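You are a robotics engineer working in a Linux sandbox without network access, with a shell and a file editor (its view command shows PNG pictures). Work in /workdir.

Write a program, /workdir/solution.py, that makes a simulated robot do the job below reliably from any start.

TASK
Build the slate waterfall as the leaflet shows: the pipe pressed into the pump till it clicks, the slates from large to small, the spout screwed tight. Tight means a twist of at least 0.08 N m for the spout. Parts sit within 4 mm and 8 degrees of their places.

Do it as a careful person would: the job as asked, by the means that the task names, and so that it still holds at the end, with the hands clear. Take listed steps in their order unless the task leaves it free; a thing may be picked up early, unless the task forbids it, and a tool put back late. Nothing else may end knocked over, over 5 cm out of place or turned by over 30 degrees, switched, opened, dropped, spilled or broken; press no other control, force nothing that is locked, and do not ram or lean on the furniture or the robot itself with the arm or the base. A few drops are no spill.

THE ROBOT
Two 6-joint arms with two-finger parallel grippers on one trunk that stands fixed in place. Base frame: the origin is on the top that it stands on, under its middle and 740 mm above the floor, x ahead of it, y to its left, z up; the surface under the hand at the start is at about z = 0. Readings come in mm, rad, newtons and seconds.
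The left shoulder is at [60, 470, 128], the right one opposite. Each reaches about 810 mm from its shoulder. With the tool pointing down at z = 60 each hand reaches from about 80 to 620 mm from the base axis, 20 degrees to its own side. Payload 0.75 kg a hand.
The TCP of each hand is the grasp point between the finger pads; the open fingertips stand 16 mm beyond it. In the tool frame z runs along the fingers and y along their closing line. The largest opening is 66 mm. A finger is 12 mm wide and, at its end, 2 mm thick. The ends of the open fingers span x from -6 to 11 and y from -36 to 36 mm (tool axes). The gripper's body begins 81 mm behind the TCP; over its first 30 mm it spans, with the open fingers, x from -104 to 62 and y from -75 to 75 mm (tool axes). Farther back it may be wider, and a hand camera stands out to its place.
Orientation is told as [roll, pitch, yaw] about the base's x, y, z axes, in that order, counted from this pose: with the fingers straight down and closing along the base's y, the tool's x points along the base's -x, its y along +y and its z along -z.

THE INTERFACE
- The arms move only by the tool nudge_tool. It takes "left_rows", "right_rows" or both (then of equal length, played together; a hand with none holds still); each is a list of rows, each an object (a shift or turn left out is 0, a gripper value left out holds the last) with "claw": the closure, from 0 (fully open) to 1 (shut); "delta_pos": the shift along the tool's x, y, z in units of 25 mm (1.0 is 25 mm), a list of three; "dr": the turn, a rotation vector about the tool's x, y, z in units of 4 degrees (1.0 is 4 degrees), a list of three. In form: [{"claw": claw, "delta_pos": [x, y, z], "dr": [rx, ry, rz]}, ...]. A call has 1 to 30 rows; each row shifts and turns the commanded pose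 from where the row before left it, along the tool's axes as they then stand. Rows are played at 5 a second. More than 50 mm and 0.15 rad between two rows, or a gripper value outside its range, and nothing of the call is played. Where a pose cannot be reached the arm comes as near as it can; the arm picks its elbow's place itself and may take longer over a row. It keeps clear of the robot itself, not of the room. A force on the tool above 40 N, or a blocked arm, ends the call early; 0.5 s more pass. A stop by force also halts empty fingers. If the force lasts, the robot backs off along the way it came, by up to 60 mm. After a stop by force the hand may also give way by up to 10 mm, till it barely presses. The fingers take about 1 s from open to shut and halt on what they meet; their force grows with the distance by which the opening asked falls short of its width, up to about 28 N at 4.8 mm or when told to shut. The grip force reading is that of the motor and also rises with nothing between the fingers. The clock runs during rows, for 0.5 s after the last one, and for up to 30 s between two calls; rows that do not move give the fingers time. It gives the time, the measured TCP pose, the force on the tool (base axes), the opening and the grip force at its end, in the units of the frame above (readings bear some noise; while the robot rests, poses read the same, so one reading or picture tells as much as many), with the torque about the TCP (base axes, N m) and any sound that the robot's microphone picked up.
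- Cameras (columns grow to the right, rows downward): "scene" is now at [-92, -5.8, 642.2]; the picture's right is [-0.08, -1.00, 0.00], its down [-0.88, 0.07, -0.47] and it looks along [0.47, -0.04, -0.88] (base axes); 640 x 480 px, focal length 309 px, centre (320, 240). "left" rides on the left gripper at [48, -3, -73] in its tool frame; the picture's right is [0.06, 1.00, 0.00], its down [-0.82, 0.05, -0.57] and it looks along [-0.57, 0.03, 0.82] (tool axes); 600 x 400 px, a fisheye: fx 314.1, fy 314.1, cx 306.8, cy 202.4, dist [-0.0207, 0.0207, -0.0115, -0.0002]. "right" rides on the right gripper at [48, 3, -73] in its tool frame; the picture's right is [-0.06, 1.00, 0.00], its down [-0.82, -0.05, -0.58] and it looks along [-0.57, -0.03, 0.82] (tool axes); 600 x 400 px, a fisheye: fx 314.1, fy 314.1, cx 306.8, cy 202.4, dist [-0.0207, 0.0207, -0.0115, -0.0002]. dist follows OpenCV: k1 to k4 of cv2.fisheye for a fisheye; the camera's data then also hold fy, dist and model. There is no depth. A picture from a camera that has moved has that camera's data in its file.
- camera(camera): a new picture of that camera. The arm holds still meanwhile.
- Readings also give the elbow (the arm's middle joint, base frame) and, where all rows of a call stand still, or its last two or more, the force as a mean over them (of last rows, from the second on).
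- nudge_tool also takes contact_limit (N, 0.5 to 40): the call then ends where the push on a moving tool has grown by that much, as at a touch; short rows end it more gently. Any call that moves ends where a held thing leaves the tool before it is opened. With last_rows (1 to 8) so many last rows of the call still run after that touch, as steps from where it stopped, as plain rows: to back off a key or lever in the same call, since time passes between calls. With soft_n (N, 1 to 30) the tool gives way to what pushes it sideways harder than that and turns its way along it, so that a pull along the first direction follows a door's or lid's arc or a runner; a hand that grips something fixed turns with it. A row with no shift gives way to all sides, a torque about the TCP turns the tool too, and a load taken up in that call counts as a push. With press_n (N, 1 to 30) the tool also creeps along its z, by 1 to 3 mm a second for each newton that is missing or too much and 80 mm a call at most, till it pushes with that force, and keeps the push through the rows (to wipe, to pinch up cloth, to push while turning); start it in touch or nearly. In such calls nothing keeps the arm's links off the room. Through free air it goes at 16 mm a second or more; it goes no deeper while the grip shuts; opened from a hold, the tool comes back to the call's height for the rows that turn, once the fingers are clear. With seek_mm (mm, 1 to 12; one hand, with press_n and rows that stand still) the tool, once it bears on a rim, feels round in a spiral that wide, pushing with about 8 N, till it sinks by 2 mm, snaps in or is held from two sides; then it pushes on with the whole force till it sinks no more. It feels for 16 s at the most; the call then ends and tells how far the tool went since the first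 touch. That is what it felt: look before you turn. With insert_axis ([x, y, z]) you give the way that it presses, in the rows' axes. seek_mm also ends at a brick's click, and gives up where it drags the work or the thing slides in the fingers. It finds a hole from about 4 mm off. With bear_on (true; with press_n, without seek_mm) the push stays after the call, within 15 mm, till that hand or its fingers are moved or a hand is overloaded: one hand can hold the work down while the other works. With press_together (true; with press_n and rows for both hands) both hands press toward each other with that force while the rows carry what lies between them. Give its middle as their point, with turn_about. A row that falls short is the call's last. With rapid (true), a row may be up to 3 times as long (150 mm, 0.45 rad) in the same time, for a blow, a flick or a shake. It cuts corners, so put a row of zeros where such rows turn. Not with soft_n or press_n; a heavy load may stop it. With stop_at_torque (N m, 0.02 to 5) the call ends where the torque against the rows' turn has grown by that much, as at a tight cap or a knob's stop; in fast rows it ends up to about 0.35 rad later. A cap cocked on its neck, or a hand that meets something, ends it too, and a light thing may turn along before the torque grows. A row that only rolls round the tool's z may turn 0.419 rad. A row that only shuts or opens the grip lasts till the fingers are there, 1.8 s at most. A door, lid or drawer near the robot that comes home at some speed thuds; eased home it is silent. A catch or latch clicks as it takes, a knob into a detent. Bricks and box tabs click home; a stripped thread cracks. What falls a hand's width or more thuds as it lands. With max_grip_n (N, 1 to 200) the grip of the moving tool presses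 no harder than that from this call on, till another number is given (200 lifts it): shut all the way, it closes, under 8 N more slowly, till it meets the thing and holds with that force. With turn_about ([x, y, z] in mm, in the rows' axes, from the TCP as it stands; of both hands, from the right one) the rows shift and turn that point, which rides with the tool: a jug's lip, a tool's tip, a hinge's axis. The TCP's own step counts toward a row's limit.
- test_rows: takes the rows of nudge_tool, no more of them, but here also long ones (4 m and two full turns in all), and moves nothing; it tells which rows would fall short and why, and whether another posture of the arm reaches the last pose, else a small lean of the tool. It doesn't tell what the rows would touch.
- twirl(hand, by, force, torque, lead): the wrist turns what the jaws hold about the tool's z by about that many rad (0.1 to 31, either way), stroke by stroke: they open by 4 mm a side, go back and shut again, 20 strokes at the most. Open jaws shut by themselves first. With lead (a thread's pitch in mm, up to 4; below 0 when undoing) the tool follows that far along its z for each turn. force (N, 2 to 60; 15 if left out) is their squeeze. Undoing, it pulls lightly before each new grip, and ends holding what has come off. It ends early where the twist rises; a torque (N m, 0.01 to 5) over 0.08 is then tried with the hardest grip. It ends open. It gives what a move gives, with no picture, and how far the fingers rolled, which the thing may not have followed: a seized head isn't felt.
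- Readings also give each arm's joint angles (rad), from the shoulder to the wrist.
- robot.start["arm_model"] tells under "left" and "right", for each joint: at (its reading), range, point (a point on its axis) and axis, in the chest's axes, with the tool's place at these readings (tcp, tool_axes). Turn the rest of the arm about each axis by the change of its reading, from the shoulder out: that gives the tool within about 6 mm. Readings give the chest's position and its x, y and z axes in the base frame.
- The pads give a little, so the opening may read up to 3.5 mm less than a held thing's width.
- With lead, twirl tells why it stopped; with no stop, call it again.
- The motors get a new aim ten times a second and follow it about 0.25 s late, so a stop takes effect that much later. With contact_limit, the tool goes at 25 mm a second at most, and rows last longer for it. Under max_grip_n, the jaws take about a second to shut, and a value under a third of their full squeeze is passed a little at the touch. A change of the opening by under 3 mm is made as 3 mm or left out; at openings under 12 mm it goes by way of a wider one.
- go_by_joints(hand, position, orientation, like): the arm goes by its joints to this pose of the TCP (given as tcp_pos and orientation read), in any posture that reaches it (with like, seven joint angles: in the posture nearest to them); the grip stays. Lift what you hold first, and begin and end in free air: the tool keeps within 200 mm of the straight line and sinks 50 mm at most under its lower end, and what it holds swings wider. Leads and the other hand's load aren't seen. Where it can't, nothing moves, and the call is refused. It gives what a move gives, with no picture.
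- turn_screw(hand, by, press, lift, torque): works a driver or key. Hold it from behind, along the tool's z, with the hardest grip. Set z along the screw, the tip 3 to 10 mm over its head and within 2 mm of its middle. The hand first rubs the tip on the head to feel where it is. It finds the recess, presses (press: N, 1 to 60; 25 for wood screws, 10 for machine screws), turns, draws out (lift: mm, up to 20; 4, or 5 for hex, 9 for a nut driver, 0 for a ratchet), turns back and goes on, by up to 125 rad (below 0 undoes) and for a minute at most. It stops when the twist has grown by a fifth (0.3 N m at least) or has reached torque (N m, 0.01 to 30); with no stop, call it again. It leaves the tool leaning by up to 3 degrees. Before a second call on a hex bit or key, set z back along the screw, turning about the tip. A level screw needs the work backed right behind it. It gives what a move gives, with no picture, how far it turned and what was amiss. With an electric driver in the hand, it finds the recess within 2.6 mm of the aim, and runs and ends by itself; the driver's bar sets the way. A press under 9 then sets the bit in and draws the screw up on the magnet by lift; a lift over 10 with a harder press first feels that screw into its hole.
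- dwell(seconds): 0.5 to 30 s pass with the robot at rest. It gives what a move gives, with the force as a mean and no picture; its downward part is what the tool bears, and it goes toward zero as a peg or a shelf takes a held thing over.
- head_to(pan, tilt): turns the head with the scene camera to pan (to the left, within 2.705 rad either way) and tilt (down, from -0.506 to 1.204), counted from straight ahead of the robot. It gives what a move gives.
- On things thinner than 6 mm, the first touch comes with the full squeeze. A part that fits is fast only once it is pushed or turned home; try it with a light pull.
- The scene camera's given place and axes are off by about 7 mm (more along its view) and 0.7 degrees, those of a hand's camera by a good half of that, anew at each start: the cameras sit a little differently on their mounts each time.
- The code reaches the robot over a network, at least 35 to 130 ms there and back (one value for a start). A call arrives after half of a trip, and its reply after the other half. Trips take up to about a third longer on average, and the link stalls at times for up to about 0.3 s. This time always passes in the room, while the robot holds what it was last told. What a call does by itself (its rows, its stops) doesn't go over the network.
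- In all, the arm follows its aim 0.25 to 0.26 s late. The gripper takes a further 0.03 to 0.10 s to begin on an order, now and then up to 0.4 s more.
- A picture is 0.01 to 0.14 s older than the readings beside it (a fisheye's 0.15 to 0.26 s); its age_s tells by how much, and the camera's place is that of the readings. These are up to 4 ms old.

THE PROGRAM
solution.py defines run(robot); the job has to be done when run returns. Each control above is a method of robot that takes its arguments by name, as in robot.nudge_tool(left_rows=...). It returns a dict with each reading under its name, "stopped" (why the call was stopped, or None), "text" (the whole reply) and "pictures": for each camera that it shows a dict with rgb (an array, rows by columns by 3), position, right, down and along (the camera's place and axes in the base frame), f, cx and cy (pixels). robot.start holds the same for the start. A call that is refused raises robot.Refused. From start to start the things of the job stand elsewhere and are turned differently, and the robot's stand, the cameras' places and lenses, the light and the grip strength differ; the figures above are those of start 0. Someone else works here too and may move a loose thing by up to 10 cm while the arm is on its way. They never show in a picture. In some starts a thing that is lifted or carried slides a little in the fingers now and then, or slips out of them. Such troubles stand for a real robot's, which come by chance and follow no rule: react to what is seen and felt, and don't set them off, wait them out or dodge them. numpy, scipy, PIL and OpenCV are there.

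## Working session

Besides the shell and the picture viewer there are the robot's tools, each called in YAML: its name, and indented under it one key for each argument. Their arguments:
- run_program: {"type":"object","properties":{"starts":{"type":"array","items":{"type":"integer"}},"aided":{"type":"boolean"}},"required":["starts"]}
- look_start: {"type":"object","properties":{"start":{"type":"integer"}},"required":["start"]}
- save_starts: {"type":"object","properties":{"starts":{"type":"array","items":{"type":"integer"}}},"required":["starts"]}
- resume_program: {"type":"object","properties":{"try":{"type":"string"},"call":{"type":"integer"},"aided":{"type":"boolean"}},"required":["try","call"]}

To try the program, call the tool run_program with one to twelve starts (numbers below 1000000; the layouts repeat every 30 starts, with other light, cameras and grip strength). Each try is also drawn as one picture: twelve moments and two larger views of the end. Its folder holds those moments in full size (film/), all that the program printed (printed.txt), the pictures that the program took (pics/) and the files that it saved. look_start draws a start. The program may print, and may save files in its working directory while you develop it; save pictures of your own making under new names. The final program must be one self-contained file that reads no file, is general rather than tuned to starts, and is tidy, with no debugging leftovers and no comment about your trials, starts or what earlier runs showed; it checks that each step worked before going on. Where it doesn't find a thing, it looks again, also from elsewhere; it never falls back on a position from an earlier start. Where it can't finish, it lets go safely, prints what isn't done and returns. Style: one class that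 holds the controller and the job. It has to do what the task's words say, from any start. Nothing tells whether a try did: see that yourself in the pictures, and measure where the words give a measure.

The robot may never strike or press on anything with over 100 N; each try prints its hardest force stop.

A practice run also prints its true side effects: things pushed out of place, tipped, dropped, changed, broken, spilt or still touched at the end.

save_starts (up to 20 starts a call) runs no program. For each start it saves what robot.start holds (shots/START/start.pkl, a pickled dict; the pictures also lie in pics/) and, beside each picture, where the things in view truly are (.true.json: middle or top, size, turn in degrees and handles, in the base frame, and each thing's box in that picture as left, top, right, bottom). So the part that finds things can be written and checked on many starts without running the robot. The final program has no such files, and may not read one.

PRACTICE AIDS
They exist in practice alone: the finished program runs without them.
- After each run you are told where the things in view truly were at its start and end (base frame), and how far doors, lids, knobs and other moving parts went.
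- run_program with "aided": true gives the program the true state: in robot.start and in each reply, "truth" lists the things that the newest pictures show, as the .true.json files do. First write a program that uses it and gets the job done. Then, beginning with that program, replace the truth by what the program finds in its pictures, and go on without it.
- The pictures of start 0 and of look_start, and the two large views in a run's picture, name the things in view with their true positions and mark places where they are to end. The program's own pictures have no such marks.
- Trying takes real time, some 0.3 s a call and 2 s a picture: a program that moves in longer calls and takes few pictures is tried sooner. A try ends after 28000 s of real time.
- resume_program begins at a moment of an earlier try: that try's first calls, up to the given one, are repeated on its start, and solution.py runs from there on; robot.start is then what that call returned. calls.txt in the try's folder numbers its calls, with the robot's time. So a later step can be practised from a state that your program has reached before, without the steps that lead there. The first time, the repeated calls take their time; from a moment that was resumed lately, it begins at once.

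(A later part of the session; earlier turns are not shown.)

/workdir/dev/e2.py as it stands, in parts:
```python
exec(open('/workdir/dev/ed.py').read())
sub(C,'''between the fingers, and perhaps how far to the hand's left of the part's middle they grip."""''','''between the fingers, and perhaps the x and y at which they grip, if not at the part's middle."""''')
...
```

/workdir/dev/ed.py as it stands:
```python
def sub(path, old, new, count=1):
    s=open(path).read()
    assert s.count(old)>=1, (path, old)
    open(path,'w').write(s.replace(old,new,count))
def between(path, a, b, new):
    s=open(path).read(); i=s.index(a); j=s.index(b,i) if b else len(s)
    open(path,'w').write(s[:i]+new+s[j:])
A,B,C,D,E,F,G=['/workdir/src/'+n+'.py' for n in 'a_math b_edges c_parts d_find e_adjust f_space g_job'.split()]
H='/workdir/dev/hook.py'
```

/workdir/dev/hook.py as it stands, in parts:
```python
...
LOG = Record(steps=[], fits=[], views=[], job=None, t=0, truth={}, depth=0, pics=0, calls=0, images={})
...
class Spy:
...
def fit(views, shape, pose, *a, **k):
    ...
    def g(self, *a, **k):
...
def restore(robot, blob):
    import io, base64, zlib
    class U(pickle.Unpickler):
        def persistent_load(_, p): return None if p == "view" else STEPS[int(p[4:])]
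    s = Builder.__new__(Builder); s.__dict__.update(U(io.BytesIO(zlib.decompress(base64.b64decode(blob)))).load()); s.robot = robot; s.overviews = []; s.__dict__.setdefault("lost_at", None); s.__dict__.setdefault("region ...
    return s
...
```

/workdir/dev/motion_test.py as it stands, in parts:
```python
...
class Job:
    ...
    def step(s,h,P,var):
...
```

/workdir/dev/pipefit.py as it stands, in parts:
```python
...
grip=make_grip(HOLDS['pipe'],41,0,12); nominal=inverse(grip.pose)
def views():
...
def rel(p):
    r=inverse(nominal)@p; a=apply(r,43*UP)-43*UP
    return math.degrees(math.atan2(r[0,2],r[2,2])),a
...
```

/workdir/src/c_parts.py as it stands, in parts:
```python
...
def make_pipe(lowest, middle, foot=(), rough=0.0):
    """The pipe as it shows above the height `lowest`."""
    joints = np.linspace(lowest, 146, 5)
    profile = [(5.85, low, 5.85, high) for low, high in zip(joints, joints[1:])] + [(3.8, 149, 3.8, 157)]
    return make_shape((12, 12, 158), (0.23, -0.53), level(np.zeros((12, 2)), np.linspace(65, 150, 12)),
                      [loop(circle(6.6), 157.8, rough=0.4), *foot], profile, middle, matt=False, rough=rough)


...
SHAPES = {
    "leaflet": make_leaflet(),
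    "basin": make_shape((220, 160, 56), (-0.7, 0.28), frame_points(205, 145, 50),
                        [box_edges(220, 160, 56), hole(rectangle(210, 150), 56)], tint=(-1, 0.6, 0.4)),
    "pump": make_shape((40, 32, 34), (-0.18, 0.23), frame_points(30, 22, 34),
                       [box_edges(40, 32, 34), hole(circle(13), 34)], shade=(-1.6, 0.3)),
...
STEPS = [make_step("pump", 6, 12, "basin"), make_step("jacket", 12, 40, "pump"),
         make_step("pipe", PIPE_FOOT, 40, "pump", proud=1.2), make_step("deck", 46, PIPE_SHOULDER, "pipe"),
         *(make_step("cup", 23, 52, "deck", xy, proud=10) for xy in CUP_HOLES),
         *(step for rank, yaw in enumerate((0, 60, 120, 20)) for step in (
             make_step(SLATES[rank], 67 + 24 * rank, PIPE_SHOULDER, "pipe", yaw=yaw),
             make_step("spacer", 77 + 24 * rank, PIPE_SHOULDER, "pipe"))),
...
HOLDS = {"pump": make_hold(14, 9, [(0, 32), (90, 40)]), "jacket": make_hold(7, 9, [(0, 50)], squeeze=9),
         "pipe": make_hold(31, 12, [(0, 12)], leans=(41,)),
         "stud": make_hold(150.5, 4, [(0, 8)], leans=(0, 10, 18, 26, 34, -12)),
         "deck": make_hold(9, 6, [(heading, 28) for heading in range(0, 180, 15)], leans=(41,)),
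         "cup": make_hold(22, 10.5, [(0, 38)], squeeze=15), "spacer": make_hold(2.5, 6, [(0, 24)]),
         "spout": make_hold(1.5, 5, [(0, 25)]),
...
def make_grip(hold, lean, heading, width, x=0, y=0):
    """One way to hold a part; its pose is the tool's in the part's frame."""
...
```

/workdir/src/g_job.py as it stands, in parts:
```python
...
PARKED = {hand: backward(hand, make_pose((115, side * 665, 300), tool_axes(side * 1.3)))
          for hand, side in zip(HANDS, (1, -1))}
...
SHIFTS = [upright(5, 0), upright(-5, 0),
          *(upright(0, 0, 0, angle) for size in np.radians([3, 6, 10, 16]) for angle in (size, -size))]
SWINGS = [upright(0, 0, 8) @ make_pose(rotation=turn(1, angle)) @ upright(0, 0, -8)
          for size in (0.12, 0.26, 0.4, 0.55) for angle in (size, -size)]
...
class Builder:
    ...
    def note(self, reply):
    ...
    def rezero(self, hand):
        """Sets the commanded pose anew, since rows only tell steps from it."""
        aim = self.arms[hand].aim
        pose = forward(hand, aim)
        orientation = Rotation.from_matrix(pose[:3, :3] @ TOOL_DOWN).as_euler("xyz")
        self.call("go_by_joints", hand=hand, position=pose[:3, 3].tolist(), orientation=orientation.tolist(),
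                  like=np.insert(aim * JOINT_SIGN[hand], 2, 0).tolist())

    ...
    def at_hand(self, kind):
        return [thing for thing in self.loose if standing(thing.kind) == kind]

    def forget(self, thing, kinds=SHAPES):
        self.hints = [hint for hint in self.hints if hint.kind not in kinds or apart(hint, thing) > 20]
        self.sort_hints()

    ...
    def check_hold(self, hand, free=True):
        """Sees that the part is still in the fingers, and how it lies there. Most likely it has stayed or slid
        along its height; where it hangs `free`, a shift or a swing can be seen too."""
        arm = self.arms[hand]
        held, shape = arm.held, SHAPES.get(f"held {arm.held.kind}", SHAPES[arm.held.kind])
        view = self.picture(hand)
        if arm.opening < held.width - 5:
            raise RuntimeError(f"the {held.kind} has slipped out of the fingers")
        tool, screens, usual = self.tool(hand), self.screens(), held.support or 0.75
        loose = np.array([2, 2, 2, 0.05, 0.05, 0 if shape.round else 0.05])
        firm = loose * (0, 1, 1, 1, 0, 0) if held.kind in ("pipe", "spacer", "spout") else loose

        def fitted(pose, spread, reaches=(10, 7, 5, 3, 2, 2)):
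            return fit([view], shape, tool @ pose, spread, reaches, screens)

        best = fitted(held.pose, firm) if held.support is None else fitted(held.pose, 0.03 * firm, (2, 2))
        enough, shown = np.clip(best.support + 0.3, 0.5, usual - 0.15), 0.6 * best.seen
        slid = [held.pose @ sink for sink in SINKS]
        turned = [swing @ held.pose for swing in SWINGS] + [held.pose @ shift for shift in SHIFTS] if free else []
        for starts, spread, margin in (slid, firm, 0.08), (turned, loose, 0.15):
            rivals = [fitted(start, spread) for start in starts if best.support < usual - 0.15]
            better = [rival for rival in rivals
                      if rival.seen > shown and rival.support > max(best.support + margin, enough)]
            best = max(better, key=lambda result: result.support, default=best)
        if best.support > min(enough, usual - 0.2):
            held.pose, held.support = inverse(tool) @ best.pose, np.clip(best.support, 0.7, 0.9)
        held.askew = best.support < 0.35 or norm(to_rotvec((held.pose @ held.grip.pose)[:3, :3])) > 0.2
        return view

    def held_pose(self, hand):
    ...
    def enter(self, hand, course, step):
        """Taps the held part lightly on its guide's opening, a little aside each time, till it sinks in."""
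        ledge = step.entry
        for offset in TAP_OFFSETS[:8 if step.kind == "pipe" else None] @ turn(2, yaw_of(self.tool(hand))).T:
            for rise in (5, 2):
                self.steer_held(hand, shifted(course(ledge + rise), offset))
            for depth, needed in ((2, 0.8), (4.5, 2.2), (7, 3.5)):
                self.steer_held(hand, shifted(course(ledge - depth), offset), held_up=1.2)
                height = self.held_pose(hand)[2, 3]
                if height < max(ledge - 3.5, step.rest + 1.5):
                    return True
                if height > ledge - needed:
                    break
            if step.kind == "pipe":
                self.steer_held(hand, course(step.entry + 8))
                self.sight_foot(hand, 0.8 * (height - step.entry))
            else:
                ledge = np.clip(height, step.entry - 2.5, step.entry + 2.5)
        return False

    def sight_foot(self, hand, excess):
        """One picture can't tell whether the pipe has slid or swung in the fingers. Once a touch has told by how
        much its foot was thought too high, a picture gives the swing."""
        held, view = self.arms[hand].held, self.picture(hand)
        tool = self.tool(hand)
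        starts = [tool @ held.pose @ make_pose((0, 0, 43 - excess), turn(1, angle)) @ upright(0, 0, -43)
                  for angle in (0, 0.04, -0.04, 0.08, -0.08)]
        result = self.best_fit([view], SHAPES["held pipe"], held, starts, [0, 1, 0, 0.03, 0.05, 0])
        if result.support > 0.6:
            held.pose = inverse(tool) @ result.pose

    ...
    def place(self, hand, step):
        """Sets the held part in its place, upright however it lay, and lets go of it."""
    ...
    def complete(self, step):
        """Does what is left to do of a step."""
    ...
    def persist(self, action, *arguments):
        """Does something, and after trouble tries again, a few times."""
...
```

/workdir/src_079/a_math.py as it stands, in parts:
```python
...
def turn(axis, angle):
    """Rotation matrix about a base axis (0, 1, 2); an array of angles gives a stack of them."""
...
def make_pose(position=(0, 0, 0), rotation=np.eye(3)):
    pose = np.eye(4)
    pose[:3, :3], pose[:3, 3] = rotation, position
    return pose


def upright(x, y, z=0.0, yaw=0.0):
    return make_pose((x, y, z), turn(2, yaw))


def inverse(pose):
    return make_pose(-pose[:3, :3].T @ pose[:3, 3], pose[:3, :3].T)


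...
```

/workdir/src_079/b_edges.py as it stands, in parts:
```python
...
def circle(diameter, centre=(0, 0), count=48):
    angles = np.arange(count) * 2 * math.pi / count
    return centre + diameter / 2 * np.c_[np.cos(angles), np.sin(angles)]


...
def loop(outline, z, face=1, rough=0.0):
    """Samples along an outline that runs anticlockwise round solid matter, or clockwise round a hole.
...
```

```bash
cd /workdir/dev && cat > pipefit2.py <<'E'
from pipefit import *
shs={r:make_pipe(3,43,[loop(circle(11.7),2,-1)]*2,rough=r) for r in (0.5,0.2,0.0)}
rows=[]
for run,t,V,start in views():
    row=[]
    for r,sh in shs.items():
        sl=max((fit([V],sh,nominal@upright(0,0,dz),[0,2,2,0.05,0,0],(10,7,5,3,2,2)) for dz in (0,-4,-8,-12)),key=lambda r:r.support)
        fr=max((fit([V],sh,nominal@make_pose((0,0,43),turn(1,a))@upright(0,0,-43),[1,2,2,0.05,0.05,0],(6,4,3,2,2)) for a in (.12,-.12,.22,-.22,.35,-.35)),key=lambda r:r.support)
        row.append((sl.support,rel(sl.pose)[1][2],fr.support,rel(fr.pose)[0]))
    rows.append((run,t,row))
    if run=='083' or run=='075_start319' or max(x[2]-x[0] for x in row)>0.08: print(run,t,' | '.join('slide %.2f z%.1f free %.2f a%.1f'%x for x in row))
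for i,r in enumerate(shs): print(r,np.percentile([x[2][i][0] for x in rows if x[0]!='083'],[1,5,25,50]))
E
python3 pipefit2.py
```

```text
066_start214 364 slide 0.90 z0.8 free 0.96 a-4.5 | slide 0.87 z0.8 free 0.97 a-3.4 | slide 0.83 z0.8 free 0.93 a-3.1
066_start214 367 slide 0.97 z0.9 free 0.96 a-4.2 | slide 0.87 z0.9 free 0.97 a-3.4 | slide 0.87 z0.9 free 0.93 a-3.1
070_start216 479 slide 0.97 z0.5 free 0.95 a-3.6 | slide 0.92 z0.4 free 0.92 a-3.1 | slide 0.81 z0.5 free 0.93 a-3.0
070_start242 279 slide 0.96 z-1.1 free 0.96 a3.6 | slide 0.89 z-1.1 free 0.94 a3.8 | slide 0.85 z-1.1 free 0.94 a4.0
072_start310 285 slide 0.97 z0.6 free 0.97 a-1.6 | slide 0.90 z0.6 free 0.94 a-2.7 | slide 0.84 z0.6 free 0.95 a-2.6
072_start311 298 slide 0.89 z0.6 free 0.97 a-3.2 | slide 0.88 z0.6 free 0.97 a-2.4 | slide 0.97 z0.6 free 0.97 a-2.1
072_start313 293 slide 0.93 z-0.7 free 0.95 a-2.8 | slide 0.87 z-0.7 free 0.96 a-2.3 | slide 0.85 z-0.7 free 0.96 a-2.1
075_start315 369 slide 0.97 z-1.9 free 0.97 a-1.6 | slide 0.93 z-1.9 free 0.94 a-1.4 | slide 0.81 z-1.9 free 0.89 a0.6
075_start319 352 slide 0.60 z-14.0 free 0.63 a10.1 | slide 0.59 z-13.5 free 0.66 a-4.8 | slide 0.58 z-14.3 free 0.66 a-4.9
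075_start319 358 slide 0.63 z-12.9 free 0.70 a-5.6 | slide 0.57 z-5.8 free 0.68 a-5.9 | slide 0.54 z-5.8 free 0.69 a-6.0
075_start319 361 slide 0.72 z-17.1 free 0.63 a-9.3 | slide 0.59 z-16.0 free 0.61 a-6.4 | slide 0.66 z-16.4 free 0.59 a-6.5
075_start319 370 slide 0.66 z-4.9 free 0.73 a5.0 | slide 0.62 z-5.1 free 0.63 a-6.2 | slide 0.58 z-9.4 free 0.61 a-6.3
075_start319 374 slide 0.68 z-7.6 free 0.69 a5.2 | slide 0.65 z-3.9 free 0.66 a5.0 | slide 0.59 z-3.9 free 0.62 a-8.2
075_start319 378 slide 0.78 z-15.3 free 0.73 a-9.7 | slide 0.79 z-15.3 free 0.71 a-9.5 | slide 0.78 z-15.3 free 0.71 a-7.9
075_start319 382 slide 0.64 z-0.2 free 0.74 a-5.4 | slide 0.61 z-0.3 free 0.68 a-6.4 | slide 0.59 z-8.3 free 0.59 a-6.0
075_start319 387 slide 0.64 z1.1 free 0.76 a-5.7 | slide 0.63 z1.1 free 0.73 a-6.1 | slide 0.63 z1.1 free 0.68 a-6.0
075_start319 392 slide 0.86 z-17.1 free 0.67 a-10.4 | slide 0.78 z-17.1 free 0.65 a-10.6 | slide 0.61 z-16.9 free 0.64 a-10.8
075_start319 396 slide 0.63 z-8.7 free 0.70 a-6.9 | slide 0.61 z0.2 free 0.69 a-10.0 | slide 0.59 z0.1 free 0.60 a-10.0
076_start323 408 slide 0.83 z-9.2 free 0.86 a-4.3 | slide 0.76 z1.3 free 0.82 a-4.3 | slide 0.74 z1.3 free 0.82 a-4.3
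076_start323 413 slide 0.82 z0.7 free 0.93 a-4.9 | slide 0.74 z0.7 free 0.89 a-4.8 | slide 0.80 z0.7 free 0.89 a-4.8
076_start323 426 slide 0.85 z1.1 free 0.90 a-4.6 | slide 0.79 z1.1 free 0.86 a-4.6 | slide 0.75 z1.1 free 0.86 a-4.6
076_start329 334 slide 0.93 z1.0 free 0.84 a-4.6 | slide 0.71 z1.0 free 0.83 a-4.1 | slide 0.70 z0.9 free 0.79 a-4.1
079_start337 347 slide 0.79 z0.1 free 0.80 a-5.8 | slide 0.64 z0.2 free 0.78 a-11.9 | slide 0.64 z0.2 free 0.78 a-11.9
079_start338 488 slide 0.84 z2.6 free 0.96 a-8.6 | slide 0.84 z2.6 free 0.92 a-8.5 | slide 0.84 z2.6 free 0.92 a-8.4
079_start340 358 slide 0.97 z-0.8 free 0.97 a3.7 | slide 0.83 z-0.8 free 0.95 a-1.9 | slide 0.90 z-0.8 free 0.95 a-1.8
079_start341 309 slide 0.91 z1.3 free 0.96 a-5.5 | slide 0.82 z1.3 free 0.91 a-5.5 | slide 0.77 z1.3 free 0.78 a-5.5
082_start337 411 slide 0.64 z-0.0 free 0.80 a9.7 | slide 0.54 z-0.0 free 0.72 a9.1 | slide 0.54 z-0.0 free 0.93 a-2.8
082_start349 359 slide 0.97 z0.3 free 0.97 a-2.3 | slide 0.95 z0.4 free 0.97 a-4.3 | slide 0.81 z0.4 free 0.97 a-3.9
082_start350 278 slide 0.95 z-1.6 free 0.95 a4.4 | slide 0.91 z-1.6 free 0.93 a4.5 | slide 0.76 z-1.6 free 0.88 a4.6
083 294 slide 0.95 z-1.5 free 0.97 a2.2 | slide 0.95 z-1.5 free 0.95 a-0.5 | slide 0.94 z-1.5 free 0.91 a1.9
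083 299 slide 0.97 z-3.7 free 0.97 a2.7 | slide 0.94 z-3.7 free 0.91 a2.2 | slide 0.91 z-3.7 free 0.77 a9.3
083 302 slide 0.97 z-3.5 free 0.97 a2.8 | slide 0.95 z-3.5 free 0.94 a2.3 | slide 0.92 z-3.5 free 0.94 a2.1
083 316 slide 0.89 z-5.9 free 0.92 a8.4 | slide 0.79 z-5.9 free 0.89 a6.4 | slide 0.71 z-5.9 free 0.86 a6.4
083 321 slide 0.94 z-5.7 free 0.97 a5.9 | slide 0.82 z-5.7 free 0.95 a5.9 | slide 0.75 z-5.6 free 0.92 a5.9
083 333 slide 0.79 z-7.6 free 0.90 a8.7 | slide 0.66 z-7.4 free 0.85 a9.8 | slide 0.62 z-7.5 free 0.86 a9.8
083 338 slide 0.79 z-7.4 free 0.94 a8.3 | slide 0.71 z-7.3 free 0.93 a8.8 | slide 0.71 z-7.3 free 0.93 a9.7
083 351 slide 0.67 z-8.3 free 0.87 a11.6 | slide 0.66 z-8.2 free 0.87 a11.4 | slide 0.64 z-8.2 free 0.84 a11.4
083 360 slide 0.79 z-8.4 free 0.97 a10.3 | slide 0.64 z-8.3 free 0.97 a11.3 | slide 0.61 z-8.3 free 0.93 a12.8
083 374 slide 0.70 z-14.8 free 0.85 a15.6 | slide 0.66 z-14.8 free 0.81 a16.6 | slide 0.65 z-14.8 free 0.78 a17.3
083 381 slide 0.67 z-10.1 free 0.95 a15.5 | slide 0.60 z-10.1 free 0.93 a16.3 | slide 0.59 z-10.1 free 0.92 a12.3
083 395 slide 0.69 z-10.1 free 0.94 a17.4 | slide 0.66 z-10.2 free 0.87 a18.2 | slide 0.66 z-10.2 free 0.86 a20.4
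083 403 slide 0.65 z-11.1 free 0.95 a17.5 | slide 0.59 z-11.1 free 0.95 a18.9 | slide 0.58 z-10.9 free 0.94 a19.5
083 417 slide 0.71 z-13.1 free 0.83 a22.2 | slide 0.65 z-13.1 free 0.75 a22.1 | slide 0.59 z-13.1 free 0.70 a22.1
083 426 slide 0.79 z-13.0 free 0.89 a23.2 | slide 0.72 z-13.0 free 0.90 a23.7 | slide 0.71 z-13.0 free 0.89 a24.0
083 441 slide 0.54 z-13.1 free 0.53 a21.5 | slide 0.52 z-13.1 free 0.37 a22.5 | slide 0.51 z-13.1 free 0.37 a22.4
083 450 slide 0.54 z-12.9 free 0.50 a21.7 | slide 0.50 z-12.9 free 0.49 a21.8 | slide 0.48 z-12.7 free 0.48 a21.9
083 469 slide 0.58 z-8.8 free 0.53 a-19.2 | slide 0.43 z-0.5 free 0.46 a14.8 | slide 0.38 z-9.3 free 0.47 a15.0
083 477 slide 0.52 z-8.3 free 0.37 a-6.9 | slide 0.36 z0.7 free 0.32 a22.1 | slide 0.35 z0.6 free 0.32 a14.7
0.5 [0.63 0.79 0.92 0.96]
0.2 [0.59 0.73 0.87 0.91]
0.0 [0.58 0.68 0.83 0.87]
```

```bash
cd /workdir && rm -rf src_083 && cp -r src src_083 && python3 - <<'E'
exec(open('/workdir/dev/ed.py').read())
sub(G,'''        """Taps the held part lightly on its guide's opening, a little aside each time, till it sinks in."""
        ledge = step.entry
''','''        """Taps the held part lightly on its guide's opening, a little aside each time, till it sinks in.
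        The pipe has to sink further to count as in, since its foot may be higher than it is thought to be."""
        ledge, sunk = step.entry, 8.5 if step.kind == "pipe" else 3.5
''')
sub(G,'''((2, 0.8), (4.5, 2.2), (7, 3.5)):''','''((2, 0.8), (4.5, 2.2), (7, 4.3), (9.5, 6.8), (12, 8.5)):''')
sub(G,'''max(ledge - 3.5, step.rest + 1.5)''','''max(ledge - sunk, step.rest + 1.5)''')
sub(G,'''                  for angle in (0, 0.04, -0.04, 0.08, -0.08)]''','''                  for angle in (0, 0.04, -0.04, 0.08, -0.08, -0.027 * excess, -0.04 * excess)]''')
sub(G,'''        turned = [swing @ held.pose for swing in SWINGS] + [held.pose @ shift for shift in SHIFTS] if free else []
        for starts, spread, margin in (slid, firm, 0.08), (turned, loose, 0.15):
''','''        turned = [swing @ held.pose for swing in SWINGS] + [held.pose @ shift for shift in SHIFTS]
        turned += [swing @ inverse(held.grip.pose) for swing in SWINGS if held.kind == "pipe"]
        for starts, spread, margin in (slid, firm, 0.08), (turned if free else [], loose, 0.15):
''')
E
cat dev/exp20.py; cat dev/exp21.py; sed -n '260,268p;318,324p;380,386p' runs/083_start357/calls.txt
```

```text
def _run(robot):
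    s=restore(robot,BLOB); s.setbacks=[]; s.note(robot.start); LOG.job=s
    for a in s.arms.values(): a.aim=a.q; a.parked=np.abs(a.q-PARKED['left' if a is s.arms['left'] else 'right']).max()<0.1
    k=len(s.built)-1; st=STEPS[k]
    h='right'; a=s.arms[h]; g=make_grip(HOLDS[st.kind],24,*HOLDS[st.kind].ways[0])
    s.forget(max(s.at_hand(st.kind),key=lambda t:t.score))
    a.held=Record(kind=st.kind,pose=inverse(g.pose),width=g.width,grip=g,support=None)
    a.trim=np.zeros((2,6)); s.recover()
    for st in STEPS[k:]: s.persist(s.complete, st)
    s.persist(s.align, s.part(SLATES[-1])); s.persist(s.withdraw); print(s.remarks)
def _run(robot):
    s=restore(robot,BLOB); s.setbacks=[]; s.note(robot.start); LOG.job=s
    for a in s.arms.values(): a.aim=a.q; a.parked=np.abs(a.q-PARKED['left' if a is s.arms['left'] else 'right']).max()<0.1; a.trim=np.zeros((2,6))
    s.recover()
    s.persist(s.complete, STEPS[-1])
    s.persist(s.align, s.part(SLATES[-1])); s.persist(s.withdraw); print(s.remarks)
260 418.6 s nudge_tool
261 419.4 s go_by_joints
262 420.4 s dwell
263 420.5 s camera
264 422.4 s nudge_tool
265 423.5 s dwell
266 423.6 s camera
267 424.4 s nudge_tool
268 425.2 s nudge_tool
318 474.9 s nudge_tool
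319 475.8 s nudge_tool
320 476.6 s go_by_joints
321 477.7 s dwell
322 477.8 s camera
323 479.6 s nudge_tool
324 480.4 s nudge_tool
380 535.0 s nudge_tool
381 535.8 s go_by_joints
382 537.4 s nudge_tool
383 538.1 s go_by_joints
384 539.2 s dwell
385 539.3 s camera
386 541.2 s nudge_tool
```

```bash
cd /workdir && cat > dev/exp22.py <<'E'
def _run(robot):
    s=restore(robot,BLOB); s.setbacks=[]; s.note(robot.start); LOG.job=s
    for a in s.arms.values(): a.aim=a.q; a.parked=np.abs(a.q-PARKED['left' if a is s.arms['left'] else 'right']).max()<0.1; a.trim=np.zeros((2,6))
    t=robot.start['time_s']; slid=-3.6 if t<430 else -8.3 if t<500 else -10.1
    h='left'; a=s.arms[h]; g=make_grip(HOLDS['pipe'],41,0,12); s.rezero(h)
    s.forget(s.at_hand('pipe')[0]); s.stands=[Record(kind='stand',pose=upright(245.6,263.6,0,math.radians(-135)))]
    a.held=Record(kind='pipe',pose=inverse(g.pose)@upright(0,-.5,slid),width=10.8,grip=g,support=.9)
    first=[True]
    def go():
        if first:
            first.pop(); s.place(h,STEPS[2])
        s.complete(STEPS[2])
    s.persist(go); print('clicked',s.clicked,s.remarks)
E
./mkexp runs/084_start357/ck_02_213.pkl exp22.py
```

```text
runs/084_start357/ck_02_213.pkl
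```

resume_program:
  try: "083_start357"
  call: 266
  aided: true

```text
start 357: the program ran to its end; ended at 527 s after 75 calls; force stops 0; side effects: none; picture: runs/085_start357/film.png
truly, at the start (base frame, mm): waterfall basin middle [247.0, -31.0, 28.0], turned -3.0 degrees; cordless pump middle [421.0, 80.0, 17.0], turned 89.0 degrees; filter jacket middle [219.0, 371.0, 13.0], turned -143.0 degrees; basin deck middle [377.0, 305.0, 11.0], turned -88.0 degrees; largest slate middle [120.0, -180.0, 5.0], turned -10.0 degrees; spacer middle [467.0, -400.0, 7.0], turned 117.0 degrees; large slate middle [444.0, -108.0, 5.0], turned -84.0 degrees; spacer middle [233.0, -280.0, 7.0], turned 16.0 degrees; middle slate middle [323.0, -201.0, 5.0], turned 172.0 degrees; spacer middle [390.0, -290.0, 7.0], turned 171.0 degrees; small slate middle [475.0, -485.0, 5.0], turned -151.0 degrees; spacer middle [336.0, -440.0, 7.0], turned -174.0 degrees; smallest slate middle [461.0, -317.0, 5.0], turned 79.0 degrees; plant cup middle [240.0, -413.0, 33.0], turned -154.0 degrees; plant cup middle [391.0, -398.0, 33.0], turned -137.0 degrees; riser pipe middle [247.0, 262.0, 84.0], turned -103.0 degrees
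truly, at the end (base frame, mm): waterfall basin middle [247.0, -31.0, 28.0], turned -3.0 degrees; cordless pump middle [247.0, -31.0, 23.0], turned -3.0 degrees; filter jacket middle [247.0, -32.0, 25.0], turned -3.0 degrees; basin deck middle [377.0, 305.0, 11.0], turned -88.0 degrees; largest slate middle [120.0, -180.0, 5.0], turned -10.0 degrees; spacer middle [467.0, -400.0, 7.0], turned 117.0 degrees; large slate middle [444.0, -108.0, 5.0], turned -84.0 degrees; spacer middle [233.0, -280.0, 7.0], turned 16.0 degrees; middle slate middle [323.0, -201.0, 5.0], turned 172.0 degrees; spacer middle [390.0, -290.0, 7.0], turned 171.0 degrees; small slate middle [475.0, -485.0, 5.0], turned -151.0 degrees; spacer middle [336.0, -440.0, 7.0], turned -174.0 degrees; smallest slate middle [461.0, -317.0, 5.0], turned 79.0 degrees; plant cup middle [240.0, -413.0, 33.0], turned -154.0 degrees; plant cup middle [391.0, -398.0, 33.0], turned -137.0 degrees; riser pipe middle [247.0, -31.0, 105.0], turned 0.0 degrees
clicked True []
rec 0 tests 0 END t=526 cpu=3 pics=10 mem=176
```

```bash
cd /workdir && cut -c1-260 runs/085_start357/log.txt
```

```text
 424 place left
 428 check_hold -> #0 sup 0.90 moved [ 0. -0. -0.] [0. 0. 0.] at (241.0 -28.2 97.3 y-33.4 t0.6) w10.8
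 431 check_hold -> #1 sup 0.90 moved [ 0. -0.  0.] [ 0. -0. -0.] at (242.7 -28.9 67.6 y-33.5 t0.3) w10.8
 431 fit#2 check_guide basin sup 0.94 seen 0.45 n98 moved [-0.8  0.5 -0.3] [0. 0. 0.]
 431 fit#3 check_guide pump sup 0.79 seen 0.30 n29 moved [ 1.2  0.1 -0.1] [-0.   0.   0.1]
 435 lower -> 64:-0.0,0.8,-1.2|1 58:-0.3,0.4,-0.9|1 53:-0.6,-0.6,-0.6|2 49:-0.4,0.2,-0.7|1 46:1.3,0.2,-0.6|2
 441 foot 45:-1.1,0.7,-2.3|-0 42:-0.3,1.1,-1.9|1 38:0.5,0.6,0.6|2 35:-1.2,-0.9,0.7|1 33:-0.6,-1.1,3.2|4 48:-1.0,2.6,-3.2|-3 excess -3.1 #10 0.90 moved [-4.  -0.6  3.2] [-0.7  5.4  0. ]
 446 enter -> True after 6 steps: 45:-2.2,-0.9,-0.3|1 42:0.4,0.1,-0.2|2 38:0.8,0.5,-0.2|0 36:0.1,-1.3,1.4|2 33:0.4,0.1,-0.1|2 30:0.8,0.1,-0.4|1
 449 lower -> CONTACT 28:0.8,-0.2,-0.1|0 25:-0.2,-0.2,1.3|0 22:0.9,-1.2,3.9|4
 449 insert -> True rel (1.4 -0.5 0.1 y0.0 t0.5)
 452 install ======== pipe
 463 measure -> pipe seen True #20 sup 0.84 rel (-0.1 -0.3 26.0 y-30.3 t0.4)
 463 inspect -> left basin (243.0 -30.1 0.0 y-3.1 t0.0) true waterfall basin [247.0, -31.0, 28.0] y-3
 463 review -> None
 489 measure -> pipe seen True #45 sup 0.88 rel (-0.1 -0.1 26.7 y-30.3 t0.3)
 489 inspect -> right basin (242.1 -28.1 -0.0 y-2.5 t0.0) true waterfall basin [247.0, -31.0, 28.0] y-3
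 489 plan_regrip -> right lean 10 w 8 cost 0.6 from (242.0 -28.1 26.6 y72.2 t0.3) to False
 497 closely pipe joint #60 0.93 alone #61 0.92  moved [0.3 0.2 0.3] [ 0.1 -0.2 -0. ]
 504 steps 223:-0.4,0.2,-0.4|1 213:-0.3,0.0,-0.2|2 205:0.1,0.1,-0.1|2 198:-0.4,0.3,0.5|1 192:-0.2,0.2,1.3|2 187:0.0,0.4,-1.1|1 183:0.5,-0.5,-1.5|2
 511 REPLY nudge_tool None ['heard: snap']
 515 press_home -> True
 526 measure -> pipe seen True #78 sup 0.94 rel (-0.0 -0.1 26.1 y-30.3 t0.1)
 526 inspect -> right basin (242.2 -28.1 0.0 y-2.4 t0.0) true waterfall basin [247.0, -31.0, 28.0] y-3
 526 review -> None
```

resume_program:
  try: "083_start357"
  call: 316
  aided: true

```text
start 357: the program ran to its end; ended at 596 s after 108 calls; force stops 0; side effects: none; picture: runs/086_start357/film.png
truly, at the start (base frame, mm): waterfall basin middle [247.0, -31.0, 28.0], turned -3.0 degrees; cordless pump middle [421.0, 80.0, 17.0], turned 89.0 degrees; filter jacket middle [219.0, 371.0, 13.0], turned -143.0 degrees; basin deck middle [377.0, 305.0, 11.0], turned -88.0 degrees; largest slate middle [120.0, -180.0, 5.0], turned -10.0 degrees; spacer middle [467.0, -400.0, 7.0], turned 117.0 degrees; large slate middle [444.0, -108.0, 5.0], turned -84.0 degrees; spacer middle [233.0, -280.0, 7.0], turned 16.0 degrees; middle slate middle [323.0, -201.0, 5.0], turned 172.0 degrees; spacer middle [390.0, -290.0, 7.0], turned 171.0 degrees; small slate middle [475.0, -485.0, 5.0], turned -151.0 degrees; spacer middle [336.0, -440.0, 7.0], turned -174.0 degrees; smallest slate middle [461.0, -317.0, 5.0], turned 79.0 degrees; plant cup middle [240.0, -413.0, 33.0], turned -154.0 degrees; plant cup middle [391.0, -398.0, 33.0], turned -137.0 degrees; riser pipe middle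 [247.0, 262.0, 84.0], turned -103.0 degrees
truly, at the end (base frame, mm): waterfall basin middle [247.0, -31.0, 28.0], turned -3.0 degrees; cordless pump middle [246.0, -31.0, 23.0], turned -3.0 degrees; filter jacket middle [247.0, -31.0, 25.0], turned -3.0 degrees; basin deck middle [377.0, 305.0, 11.0], turned -88.0 degrees; largest slate middle [120.0, -180.0, 5.0], turned -10.0 degrees; spacer middle [467.0, -400.0, 7.0], turned 117.0 degrees; large slate middle [444.0, -108.0, 5.0], turned -84.0 degrees; spacer middle [233.0, -280.0, 7.0], turned 16.0 degrees; middle slate middle [323.0, -201.0, 5.0], turned 172.0 degrees; spacer middle [390.0, -290.0, 7.0], turned 171.0 degrees; small slate middle [475.0, -485.0, 5.0], turned -151.0 degrees; spacer middle [336.0, -440.0, 7.0], turned -174.0 degrees; smallest slate middle [461.0, -317.0, 5.0], turned 79.0 degrees; plant cup middle [240.0, -413.0, 33.0], turned -154.0 degrees; plant cup middle [391.0, -398.0, 33.0], turned -137.0 degrees; riser pipe middle [246.0, -31.0, 105.0], turned -1.0 degrees
clicked True []
rec 0 tests 0 END t=596 cpu=4 pics=15 mem=176
```

resume_program:
  try: "083_start357"
  call: 385
  aided: true

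```text
start 357: the program ran to its end; ended at 768 s after 164 calls; force stops 0; side effects: none; picture: runs/087_start357/film.png
truly, at the start (base frame, mm): waterfall basin middle [247.0, -31.0, 28.0], turned -3.0 degrees; cordless pump middle [421.0, 80.0, 17.0], turned 89.0 degrees; filter jacket middle [219.0, 371.0, 13.0], turned -143.0 degrees; basin deck middle [377.0, 305.0, 11.0], turned -88.0 degrees; largest slate middle [120.0, -180.0, 5.0], turned -10.0 degrees; spacer middle [467.0, -400.0, 7.0], turned 117.0 degrees; large slate middle [444.0, -108.0, 5.0], turned -84.0 degrees; spacer middle [233.0, -280.0, 7.0], turned 16.0 degrees; middle slate middle [323.0, -201.0, 5.0], turned 172.0 degrees; spacer middle [390.0, -290.0, 7.0], turned 171.0 degrees; small slate middle [475.0, -485.0, 5.0], turned -151.0 degrees; spacer middle [336.0, -440.0, 7.0], turned -174.0 degrees; smallest slate middle [461.0, -317.0, 5.0], turned 79.0 degrees; plant cup middle [240.0, -413.0, 33.0], turned -154.0 degrees; plant cup middle [391.0, -398.0, 33.0], turned -137.0 degrees; riser pipe middle [247.0, 262.0, 84.0], turned -103.0 degrees
truly, at the end (base frame, mm): waterfall basin middle [247.0, -31.0, 28.0], turned -3.0 degrees; cordless pump middle [247.0, -32.0, 23.0], turned -3.0 degrees; filter jacket middle [246.0, -32.0, 25.0], turned -3.0 degrees; basin deck middle [377.0, 305.0, 11.0], turned -88.0 degrees; largest slate middle [120.0, -180.0, 5.0], turned -10.0 degrees; spacer middle [467.0, -400.0, 7.0], turned 117.0 degrees; large slate middle [444.0, -108.0, 5.0], turned -84.0 degrees; spacer middle [233.0, -280.0, 7.0], turned 16.0 degrees; middle slate middle [323.0, -201.0, 5.0], turned 172.0 degrees; spacer middle [390.0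, -290.0, 7.0], turned 171.0 degrees; small slate middle [475.0, -485.0, 5.0], turned -151.0 degrees; spacer middle [336.0, -440.0, 7.0], turned -174.0 degrees; smallest slate middle [461.0, -317.0, 5.0], turned 79.0 degrees; plant cup middle [240.0, -413.0, 33.0], turned -154.0 degrees; plant cup middle [391.0, -398.0, 33.0], turned -137.0 degrees; riser pipe middle [247.0, -32.0, 105.0], turned 0.0 degrees
clicked True []
rec 1 tests 0 END t=768 cpu=6 pics=22 mem=184
```

```bash
cd /workdir && for r in 086 087; do echo == $r; grep -E "check_hold|foot|enter|insert|TROUBLE|put_down|pick|press_home|lower" runs/${r}_start357/log.txt | cut -c1-250; done
```

```text
== 086
 472 check_hold -> #0 sup 0.78 moved [0. 0. 0.] [ 0. -0.  0.] at (242.2 -28.2 98.4 y-33.5 t0.3) w10.8
 474 check_hold -> #1 sup 0.70 moved [-0.  0.  0.] [ 0. -0.  0.] at (242.5 -28.3 68.2 y-33.6 t0.4) w10.8
 479 lower -> 64:-0.2,1.1,-1.8|2 58:-0.1,0.7,-0.7|2 53:-1.3,-0.3,-0.8|1 49:0.2,0.1,0.4|3 46:-0.3,-0.2,-0.4|2
 486 foot 45:-1.2,1.2,-1.9|0 42:0.4,0.7,0.3|2 38:-0.2,0.6,0.1|2 36:-1.8,0.5,-2.0|1 33:-0.5,-0.2,-0.6|2 31:0.5,-1.7,1.8|4 28:1.1,-1.9,4.2|5 48:0.3,0.2,-3.4|-4 excess -6.3 #10 0.92 moved [-10.6  -0.1   7.6] [ 0.1 14.3 -0. ]
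 492 foot 45:-3.0,-1.0,-0.8|2 42:1.0,0.8,-0.7|2 38:1.2,0.8,0.6|1 36:0.9,-1.3,3.0|5 48:-0.8,1.5,-3.0|-4 excess -1.2 #14 0.88 moved [-1.  -0.5  1.2] [-0.6  1.4  0. ]
 496 foot 45:-0.2,-0.6,0.6|1 42:0.6,-0.5,0.8|2 38:0.4,-0.8,1.8|3 48:-0.7,0.0,-1.1|-4 excess -0.2 #22 0.80 moved [2.9 0.3 0.3] [ 0.3 -3.8  0. ]
 501 foot 45:-0.3,0.2,-1.4|-4 42:-0.9,-0.1,-2.1|1 38:0.5,-1.3,1.9|4 48:1.5,0.2,-1.1|-3 excess -0.1 #28 0.80 moved [-4.   0.1  0.3] [ 0.2  5.3 -0. ]
 505 foot 45:-1.9,-2.1,-0.2|1 42:-0.6,-1.2,-0.3|2 38:-0.2,-0.4,1.9|5 48:-0.5,-0.2,-0.8|-3 excess -0.1 #36 0.78 moved [2.8 0.  0.2] [ 0.1 -3.7  0. ]
 509 foot 45:-0.9,1.0,-0.1|-4 42:0.1,-1.5,2.9|1 38:0.6,-0.7,2.3|4 48:-1.1,-0.5,0.9|-3 excess 0.2 #41 0.82 moved [ 0.9 -0.  -0.2] [-0.  -1.2 -0. ]
 514 enter -> True after 6 steps: 45:0.5,0.6,0.5|0 42:0.6,-0.6,-0.0|1 38:0.6,-0.4,0.9|2 36:0.7,-0.1,-0.0|2 33:0.5,0.2,0.3|1 30:0.1,0.7,-0.5|1
 517 lower -> CONTACT 28:-0.2,0.1,-0.5|1 25:0.5,-0.2,1.9|4 22:0.6,-0.5,4.7|7
 517 insert -> True rel (0.8 -0.1 0.9 y0.0 t0.4)
 584 press_home -> True
== 087
 550 check_hold -> ASKEW #30 sup 0.90 moved [-24.7  -0.3   8.2] [-0.1 30.7  0. ] at (219.3 -16.7 106.1 y-33.7 t31.1) w10.8
 555 check_hold -> ASKEW #31 sup 0.87 moved [0. 0. 0.] [0.1 0.  0. ] at (241.0 -27.9 65.9 y-33.5 t0.5) w10.8
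 555 TROUBLE in place the pipe lies askew in the fingers
 557 put_down (245.6 263.6 0.0 y-135.0 t0.0)
 572 check_hold -> ASKEW #32 sup 0.89 moved [-0.  0.  0.] [ 0.1 -0.  -0. ] at (246.9 264.6 97.4 y-134.8 t0.6) w10.8
 578 lower -> 54:-0.5,1.6,-0.8|2 48:-0.6,0.1,-1.6|1 43:1.0,0.1,-0.5|1 39:0.9,0.2,-0.7|1 36:0.3,-0.6,-0.0|1
 586 foot 35:-0.0,1.0,-0.9|1 32:1.1,0.3,0.0|2 28:-0.7,0.1,-1.0|0 25:-1.4,0.8,-0.4|1 23:0.3,0.5,-0.5|1 20:1.0,-1.1,1.5|4 18:0.3,-1.3,3.8|10 38:-0.8,-0.6,-1.9|-4 excess -6.6 #33 0.94 moved [-1.2  0.6  6.6] [0.6 1.6 0. ]
 591 foot 35:-0.1,-1.0,0.1|1 32:-0.1,-0.5,-0.3|2 28:0.1,0.2,0.3|4 26:0.1,0.1,2.7|8 38:-0.4,0.2,-1.1|-3 excess -1.4 #44 0.75 moved [-0.7 -0.2  1.4] [-0.2  0.9 -0. ]
 595 foot 35:-0.5,0.3,-0.2|0 32:-0.3,0.6,-0.9|2 28:0.1,0.3,1.7|7 38:-1.2,-0.1,-1.0|-4 excess -0.3 #47 0.74 moved [-1.  -0.2  0.3] [-0.2  1.3  0. ]
 600 enter -> True after 6 steps: 35:0.8,0.3,0.5|0 32:-0.0,-0.7,0.0|1 28:-1.0,-0.7,-0.8|2 25:-0.8,-0.0,-0.8|2 23:-0.2,-0.0,0.4|2 20:0.7,-0.1,-0.6|1
 604 lower -> CONTACT 18:0.8,0.1,-0.2|2 13:0.4,-0.2,0.4|1 6:0.1,0.1,0.7|1 3:-0.0,0.3,2.2|5 0:0.1,-0.3,5.0|14
 604 insert -> True rel (0.2 0.3 5.0 y-0.1 t0.9)
 637 pick pipe left lean 41 w 12 cost 2.0 from (246.6 263.4 5.0 y-135.0 t0.4) to (242.9 -29.9 27.2 y-33.6 t0.0)
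 659 check_hold -> #88 sup 0.90 moved [ 0.  -1.1 -0.8] [-0.4 -0.   0. ] at (247.6 263.8 97.6 y-135.3 t0.4) w10.8
 659 pick -> width 10.8
 668 check_hold -> #89 sup 0.90 moved [-0. -0. -0.] [-0.  0.  0.] at (240.4 -30.0 98.2 y-32.3 t0.5) w10.8
 672 check_hold -> #90 sup 0.90 moved [ 0.  0. -0.] [ 0. -0.  0.] at (242.5 -28.6 69.0 y-31.9 t0.4) w10.8
 676 lower -> 64:-0.5,0.4,-2.2|2 58:-0.8,0.0,-2.0|3 53:-0.3,0.3,-0.6|1 49:0.2,0.1,0.7|2 46:0.5,0.7,0.1|1
 680 foot 45:-0.5,0.2,-2.4|-2 42:-0.6,-1.7,0.8|-1 38:0.4,-0.1,1.4|2 48:-0.3,2.3,-4.2|-3 excess -0.5 #95 0.90 moved [-0.8  0.1  0.5] [0.1 1.1 0. ]
 685 enter -> True after 6 steps: 45:-2.8,-1.0,0.1|2 42:-0.7,0.1,0.8|2 38:-0.2,0.0,0.4|2 35:0.6,0.5,0.3|0 33:0.6,-0.2,0.5|2 30:-0.0,-0.2,-0.1|2
 687 lower -> CONTACT 28:0.2,-0.4,0.0|1 25:-0.1,-0.2,1.0|2 22:0.4,-1.0,3.8|6
 687 insert -> True rel (0.9 -0.6 -0.0 y-0.3 t0.3)
 756 press_home -> True
```

```bash
cd /workdir && python3 - <<'E'
exec(open('/workdir/dev/ed.py').read())
sub(G,'''        turned = [swing @ held.pose for swing in SWINGS] + [held.pose @ shift for shift in SHIFTS]
        turned += [swing @ inverse(held.grip.pose) for swing in SWINGS if held.kind == "pipe"]
        for starts, spread, margin in (slid, firm, 0.08), (turned if free else [], loose, 0.15):
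''','''        turned = [swing @ held.pose for swing in SWINGS] + [held.pose @ shift for shift in SHIFTS] if free else []
        for starts, spread, margin in (slid, firm, 0.08), (turned, loose, 0.15):
''')
sub(G,'''            best = max(better, key=lambda result: result.support, default=best)
''','''            best = max(better, key=lambda result: result.support, default=best)
        if free and held.kind == "pipe" and best.support < 0.85:
            swung = max((fitted(swing @ inverse(held.grip.pose), loose) for swing in SWINGS),
                        key=lambda result: result.support)
            best = swung if swung.support > max(best.support + 0.12, 0.85) else best
''')
sub(G,'''        along its height; where it hangs `free`, a shift or a swing can be seen too."""''','''        along its height; where it hangs `free`, a shift or a swing can be seen too. The pipe's swing looks much
        like a slide, so it is also tried from the pose in which the pipe was gripped."""''')
E
cd dev && cat > pipefit3.py <<'E'
from pipefit import *
sh=SHAPES['held pipe']; loose=np.array([2,2,2,.05,.05,0]); firm=loose*(0,1,1,1,0,0)
who={(d['run'],int(d['t'])):d['who'] for d in D}
n=0
for run,t,V,start in views():
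    if who.get((run,t))=='sight_foot': continue
    n+=1
    F=lambda p,s,r=(10,7,5,3,2,2): fit([V],sh,p,s,r)
    best=F(start,.03*firm,(2,2)) if run!='083' else max((F(nominal@upright(0,0,dz),firm) for dz in (0,-4,-8,-12)),key=lambda r:r.support)
    if best.support<.85:
        sw=max((F(s@nominal,loose) for s in SWINGS),key=lambda r:r.support)
        print(run,t,'%.2f -> %.2f swing %.1f'%(best.support,sw.support,rel(sw.pose)[0]),rel(sw.pose)[1],'held %.1f'%rel(start)[0],'TAKEN' if sw.support>max(best.support+.12,.85) else '')
print(n)
E
python3 pipefit3.py
```

```text
066_start188 464 0.62 -> 0.97 swing 1.3 [ 0.81 -0.22  1.7 ] held 0.1 TAKEN
066_start211 291 0.71 -> 0.97 swing 1.1 [-0.59 -0.23  0.29] held 0.2 TAKEN
066_start214 355 0.72 -> 0.97 swing 2.0 [ 0.91 -0.56  1.4 ] held -0.1 TAKEN
066_start214 364 0.84 -> 0.96 swing -4.8 [ 0.16 -0.67 -1.9 ] held -0.1 TAKEN
070_start216 479 0.38 -> 0.97 swing 2.6 [ 1.44 -0.36  0.58] held 0.1 TAKEN
070_start219 351 0.40 -> 0.97 swing 1.5 [ 0.12 -0.65  0.87] held 0.2 TAKEN
070_start220 284 0.32 -> 0.97 swing 2.6 [ 0.43 -0.6   1.84] held 0.3 TAKEN
070_start242 273 0.53 -> 0.97 swing 1.4 [-0.51 -0.36  0.32] held -0.0 TAKEN
070_start265 298 0.75 -> 0.97 swing -2.7 [-1.18  0.21 -1.89] held -0.1 TAKEN
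072_start308 438 0.55 -> 0.97 swing 1.7 [ 0.76 -0.64  1.32] held -0.0 TAKEN
072_start309 289 0.64 -> 0.96 swing -2.7 [-0.67 -0.4  -1.85] held 0.1 TAKEN
072_start310 285 0.52 -> 0.97 swing 3.0 [ 0.86 -0.41  1.57] held 0.1 TAKEN
072_start312 340 0.63 -> 0.96 swing -4.8 [-1.63 -0.39 -2.78] held 0.4 TAKEN
072_start313 293 0.59 -> 0.95 swing -4.1 [-1.84 -0.82 -1.48] held 0.2 TAKEN
072_start314 282 0.71 -> 0.97 swing 1.7 [-0.32 -0.29  0.28] held 0.4 TAKEN
075_start315 358 0.59 -> 0.95 swing -3.5 [-0.45  0.66 -1.14] held -0.0 TAKEN
075_start315 369 0.66 -> 0.97 swing -1.9 [-1.22  0.67 -1.88] held -0.0 TAKEN
075_start316 292 0.70 -> 0.97 swing -4.0 [-1.82 -0.   -0.95] held -0.1 TAKEN
075_start317 433 0.62 -> 0.97 swing 1.6 [-0.36  0.22  0.33] held -0.1 TAKEN
075_start318 317 0.62 -> 0.97 swing 1.4 [-0.31  0.11 -0.08] held 0.1 TAKEN
075_start318 329 0.41 -> 0.96 swing -2.9 [-2.99 -0.36 -2.62] held 0.1 TAKEN
075_start319 352 0.55 -> 0.70 swing -3.8 [-3.34 -0.11 -3.28] held 0.1 
075_start319 358 0.63 -> 0.68 swing -5.9 [-1.32  0.04 -1.28] held 0.1 
075_start319 361 0.66 -> 0.67 swing -5.0 [-1.55 -0.02 -2.83] held 0.1 
075_start320 400 0.52 -> 0.97 swing 2.8 [-0.06 -0.57  0.45] held 0.0 TAKEN
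075_start321 298 0.73 -> 0.91 swing 3.8 [ 1.22 -0.85  0.82] held 0.2 TAKEN
075_start321 306 0.83 -> 0.96 swing -5.1 [-1.13 -0.6  -1.62] held 0.2 TAKEN
075_start322 414 0.11 -> 0.97 swing 0.8 [ 0.67 -0.7   1.11] held 0.1 TAKEN
076_start324 306 0.17 -> 0.97 swing 1.6 [ 0.55 -0.69  0.34] held 0.0 TAKEN
076_start325 340 0.70 -> 0.97 swing 1.2 [-0.54  0.29 -0.15] held 0.1 TAKEN
076_start326 383 0.78 -> 0.97 swing 1.8 [ 0.15 -0.    0.79] held 0.1 TAKEN
076_start327 386 0.52 -> 0.96 swing 2.5 [ 0.42 -0.54  0.92] held -0.1 TAKEN
076_start327 396 0.64 -> 0.96 swing -4.6 [-1.91 -0.85 -2.82] held -0.1 TAKEN
076_start328 299 0.57 -> 0.97 swing 0.6 [ 0.24 -0.66  1.47] held -0.1 TAKEN
076_start329 316 0.57 -> 0.97 swing 0.7 [ 0.28 -0.52  1.11] held 0.1 TAKEN
076_start329 331 0.83 -> 0.90 swing -5.8 [-1.02 -1.05 -1.77] held 0.1 
076_start329 334 0.80 -> 0.90 swing -5.8 [-0.92 -1.04 -1.72] held 0.1 
076_start335 286 0.39 -> 0.97 swing 1.2 [-0.22 -0.52  1.15] held -0.1 TAKEN
079_start336 490 0.63 -> 0.97 swing 5.4 [ 2.91 -0.31  0.33] held 0.1 TAKEN
079_start337 347 0.82 -> 0.77 swing -31.5 [ 0.24 -0.99 -2.48] held -0.1 
079_start337 358 0.38 -> 0.97 swing -4.1 [ 1.3  -0.68 -1.96] held -0.1 TAKEN
079_start338 467 0.59 -> 0.97 swing 3.2 [ 2.45 -0.34  1.87] held 0.2 TAKEN
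079_start339 296 0.25 -> 0.97 swing -2.9 [-0.52 -0.85 -0.6 ] held 0.0 TAKEN
079_start340 358 0.65 -> 0.95 swing 3.9 [ 0.84 -0.53  0.66] held 0.3 TAKEN
079_start340 367 0.51 -> 0.96 swing -4.0 [-2.61 -0.73 -2.43] held 0.3 TAKEN
079_start342 352 0.66 -> 0.96 swing 1.5 [ 0.48 -0.54  1.02] held 0.3 TAKEN
079_start343 294 0.69 -> 0.96 swing -8.8 [-3.01 -1.17 -3.28] held -0.1 TAKEN
082_start337 411 0.71 -> 0.79 swing 6.8 [ 0.14 -0.77  0.52] held -0.0 
082_start344 293 0.82 -> 0.95 swing -3.3 [ 0.23 -0.47 -0.81] held -0.1 TAKEN
082_start345 353 0.61 -> 0.97 swing 2.0 [0.86 0.22 0.99] held 0.3 TAKEN
082_start346 300 0.65 -> 0.95 swing 1.6 [ 1.14 -0.48  1.32] held 0.1 TAKEN
082_start348 308 0.61 -> 0.96 swing 3.9 [0.86 0.06 0.09] held 0.1 TAKEN
082_start349 359 0.80 -> 0.97 swing 3.5 [ 1.26 -0.17  1.04] held -0.4 TAKEN
082_start350 272 0.66 -> 0.97 swing 2.0 [-0.54 -0.58  0.6 ] held 0.2 TAKEN
082_start350 278 0.76 -> 0.96 swing -4.0 [-2.31 -0.67 -1.96] held 0.2 TAKEN
082_start350 281 0.77 -> 0.96 swing -4.6 [-2.52 -0.79 -2.04] held 0.2 TAKEN
084_start357 373 0.51 -> 0.97 swing 2.0 [ 0.56 -0.72  1.18] held 0.1 TAKEN
083 333 0.79 -> 0.91 swing 8.7 [-0.87 -0.68 -1.65] held 0.1 
083 338 0.79 -> 0.94 swing 8.5 [-0.92 -0.76 -1.52] held 0.1 TAKEN
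083 351 0.67 -> 0.86 swing 12.6 [-1.12 -0.67 -0.34] held 0.1 TAKEN
083 360 0.79 -> 0.97 swing 10.5 [-0.67 -0.76 -1.62] held 0.1 TAKEN
083 374 0.70 -> 0.85 swing 19.5 [-0.22 -0.72  0.81] held 0.1 
083 381 0.67 -> 0.92 swing 16.6 [-0.35 -0.69 -1.01] held 0.1 TAKEN
083 395 0.69 -> 0.94 swing 18.1 [-0.18 -0.68 -0.82] held 0.1 TAKEN
083 403 0.65 -> 0.95 swing 18.8 [-0.16 -0.67 -1.36] held 0.1 TAKEN
083 417 0.71 -> 0.92 swing 18.4 [-2.83 -1.1  -0.5 ] held 0.1 TAKEN
083 426 0.79 -> 0.90 swing 21.1 [-1.25 -0.56 -1.19] held 0.1 
083 441 0.54 -> 0.76 swing 34.6 [-1.89 -0.95  2.25] held 0.1 
083 450 0.54 -> 0.48 swing 34.4 [-0.78  0.49  1.25] held 0.1 
083 469 0.58 -> 0.57 swing 6.0 [0.98 1.52 1.44] held 0.1 
083 477 0.52 -> 0.47 swing 30.9 [ 1.13 -1.4   1.92] held 0.1 
183
```

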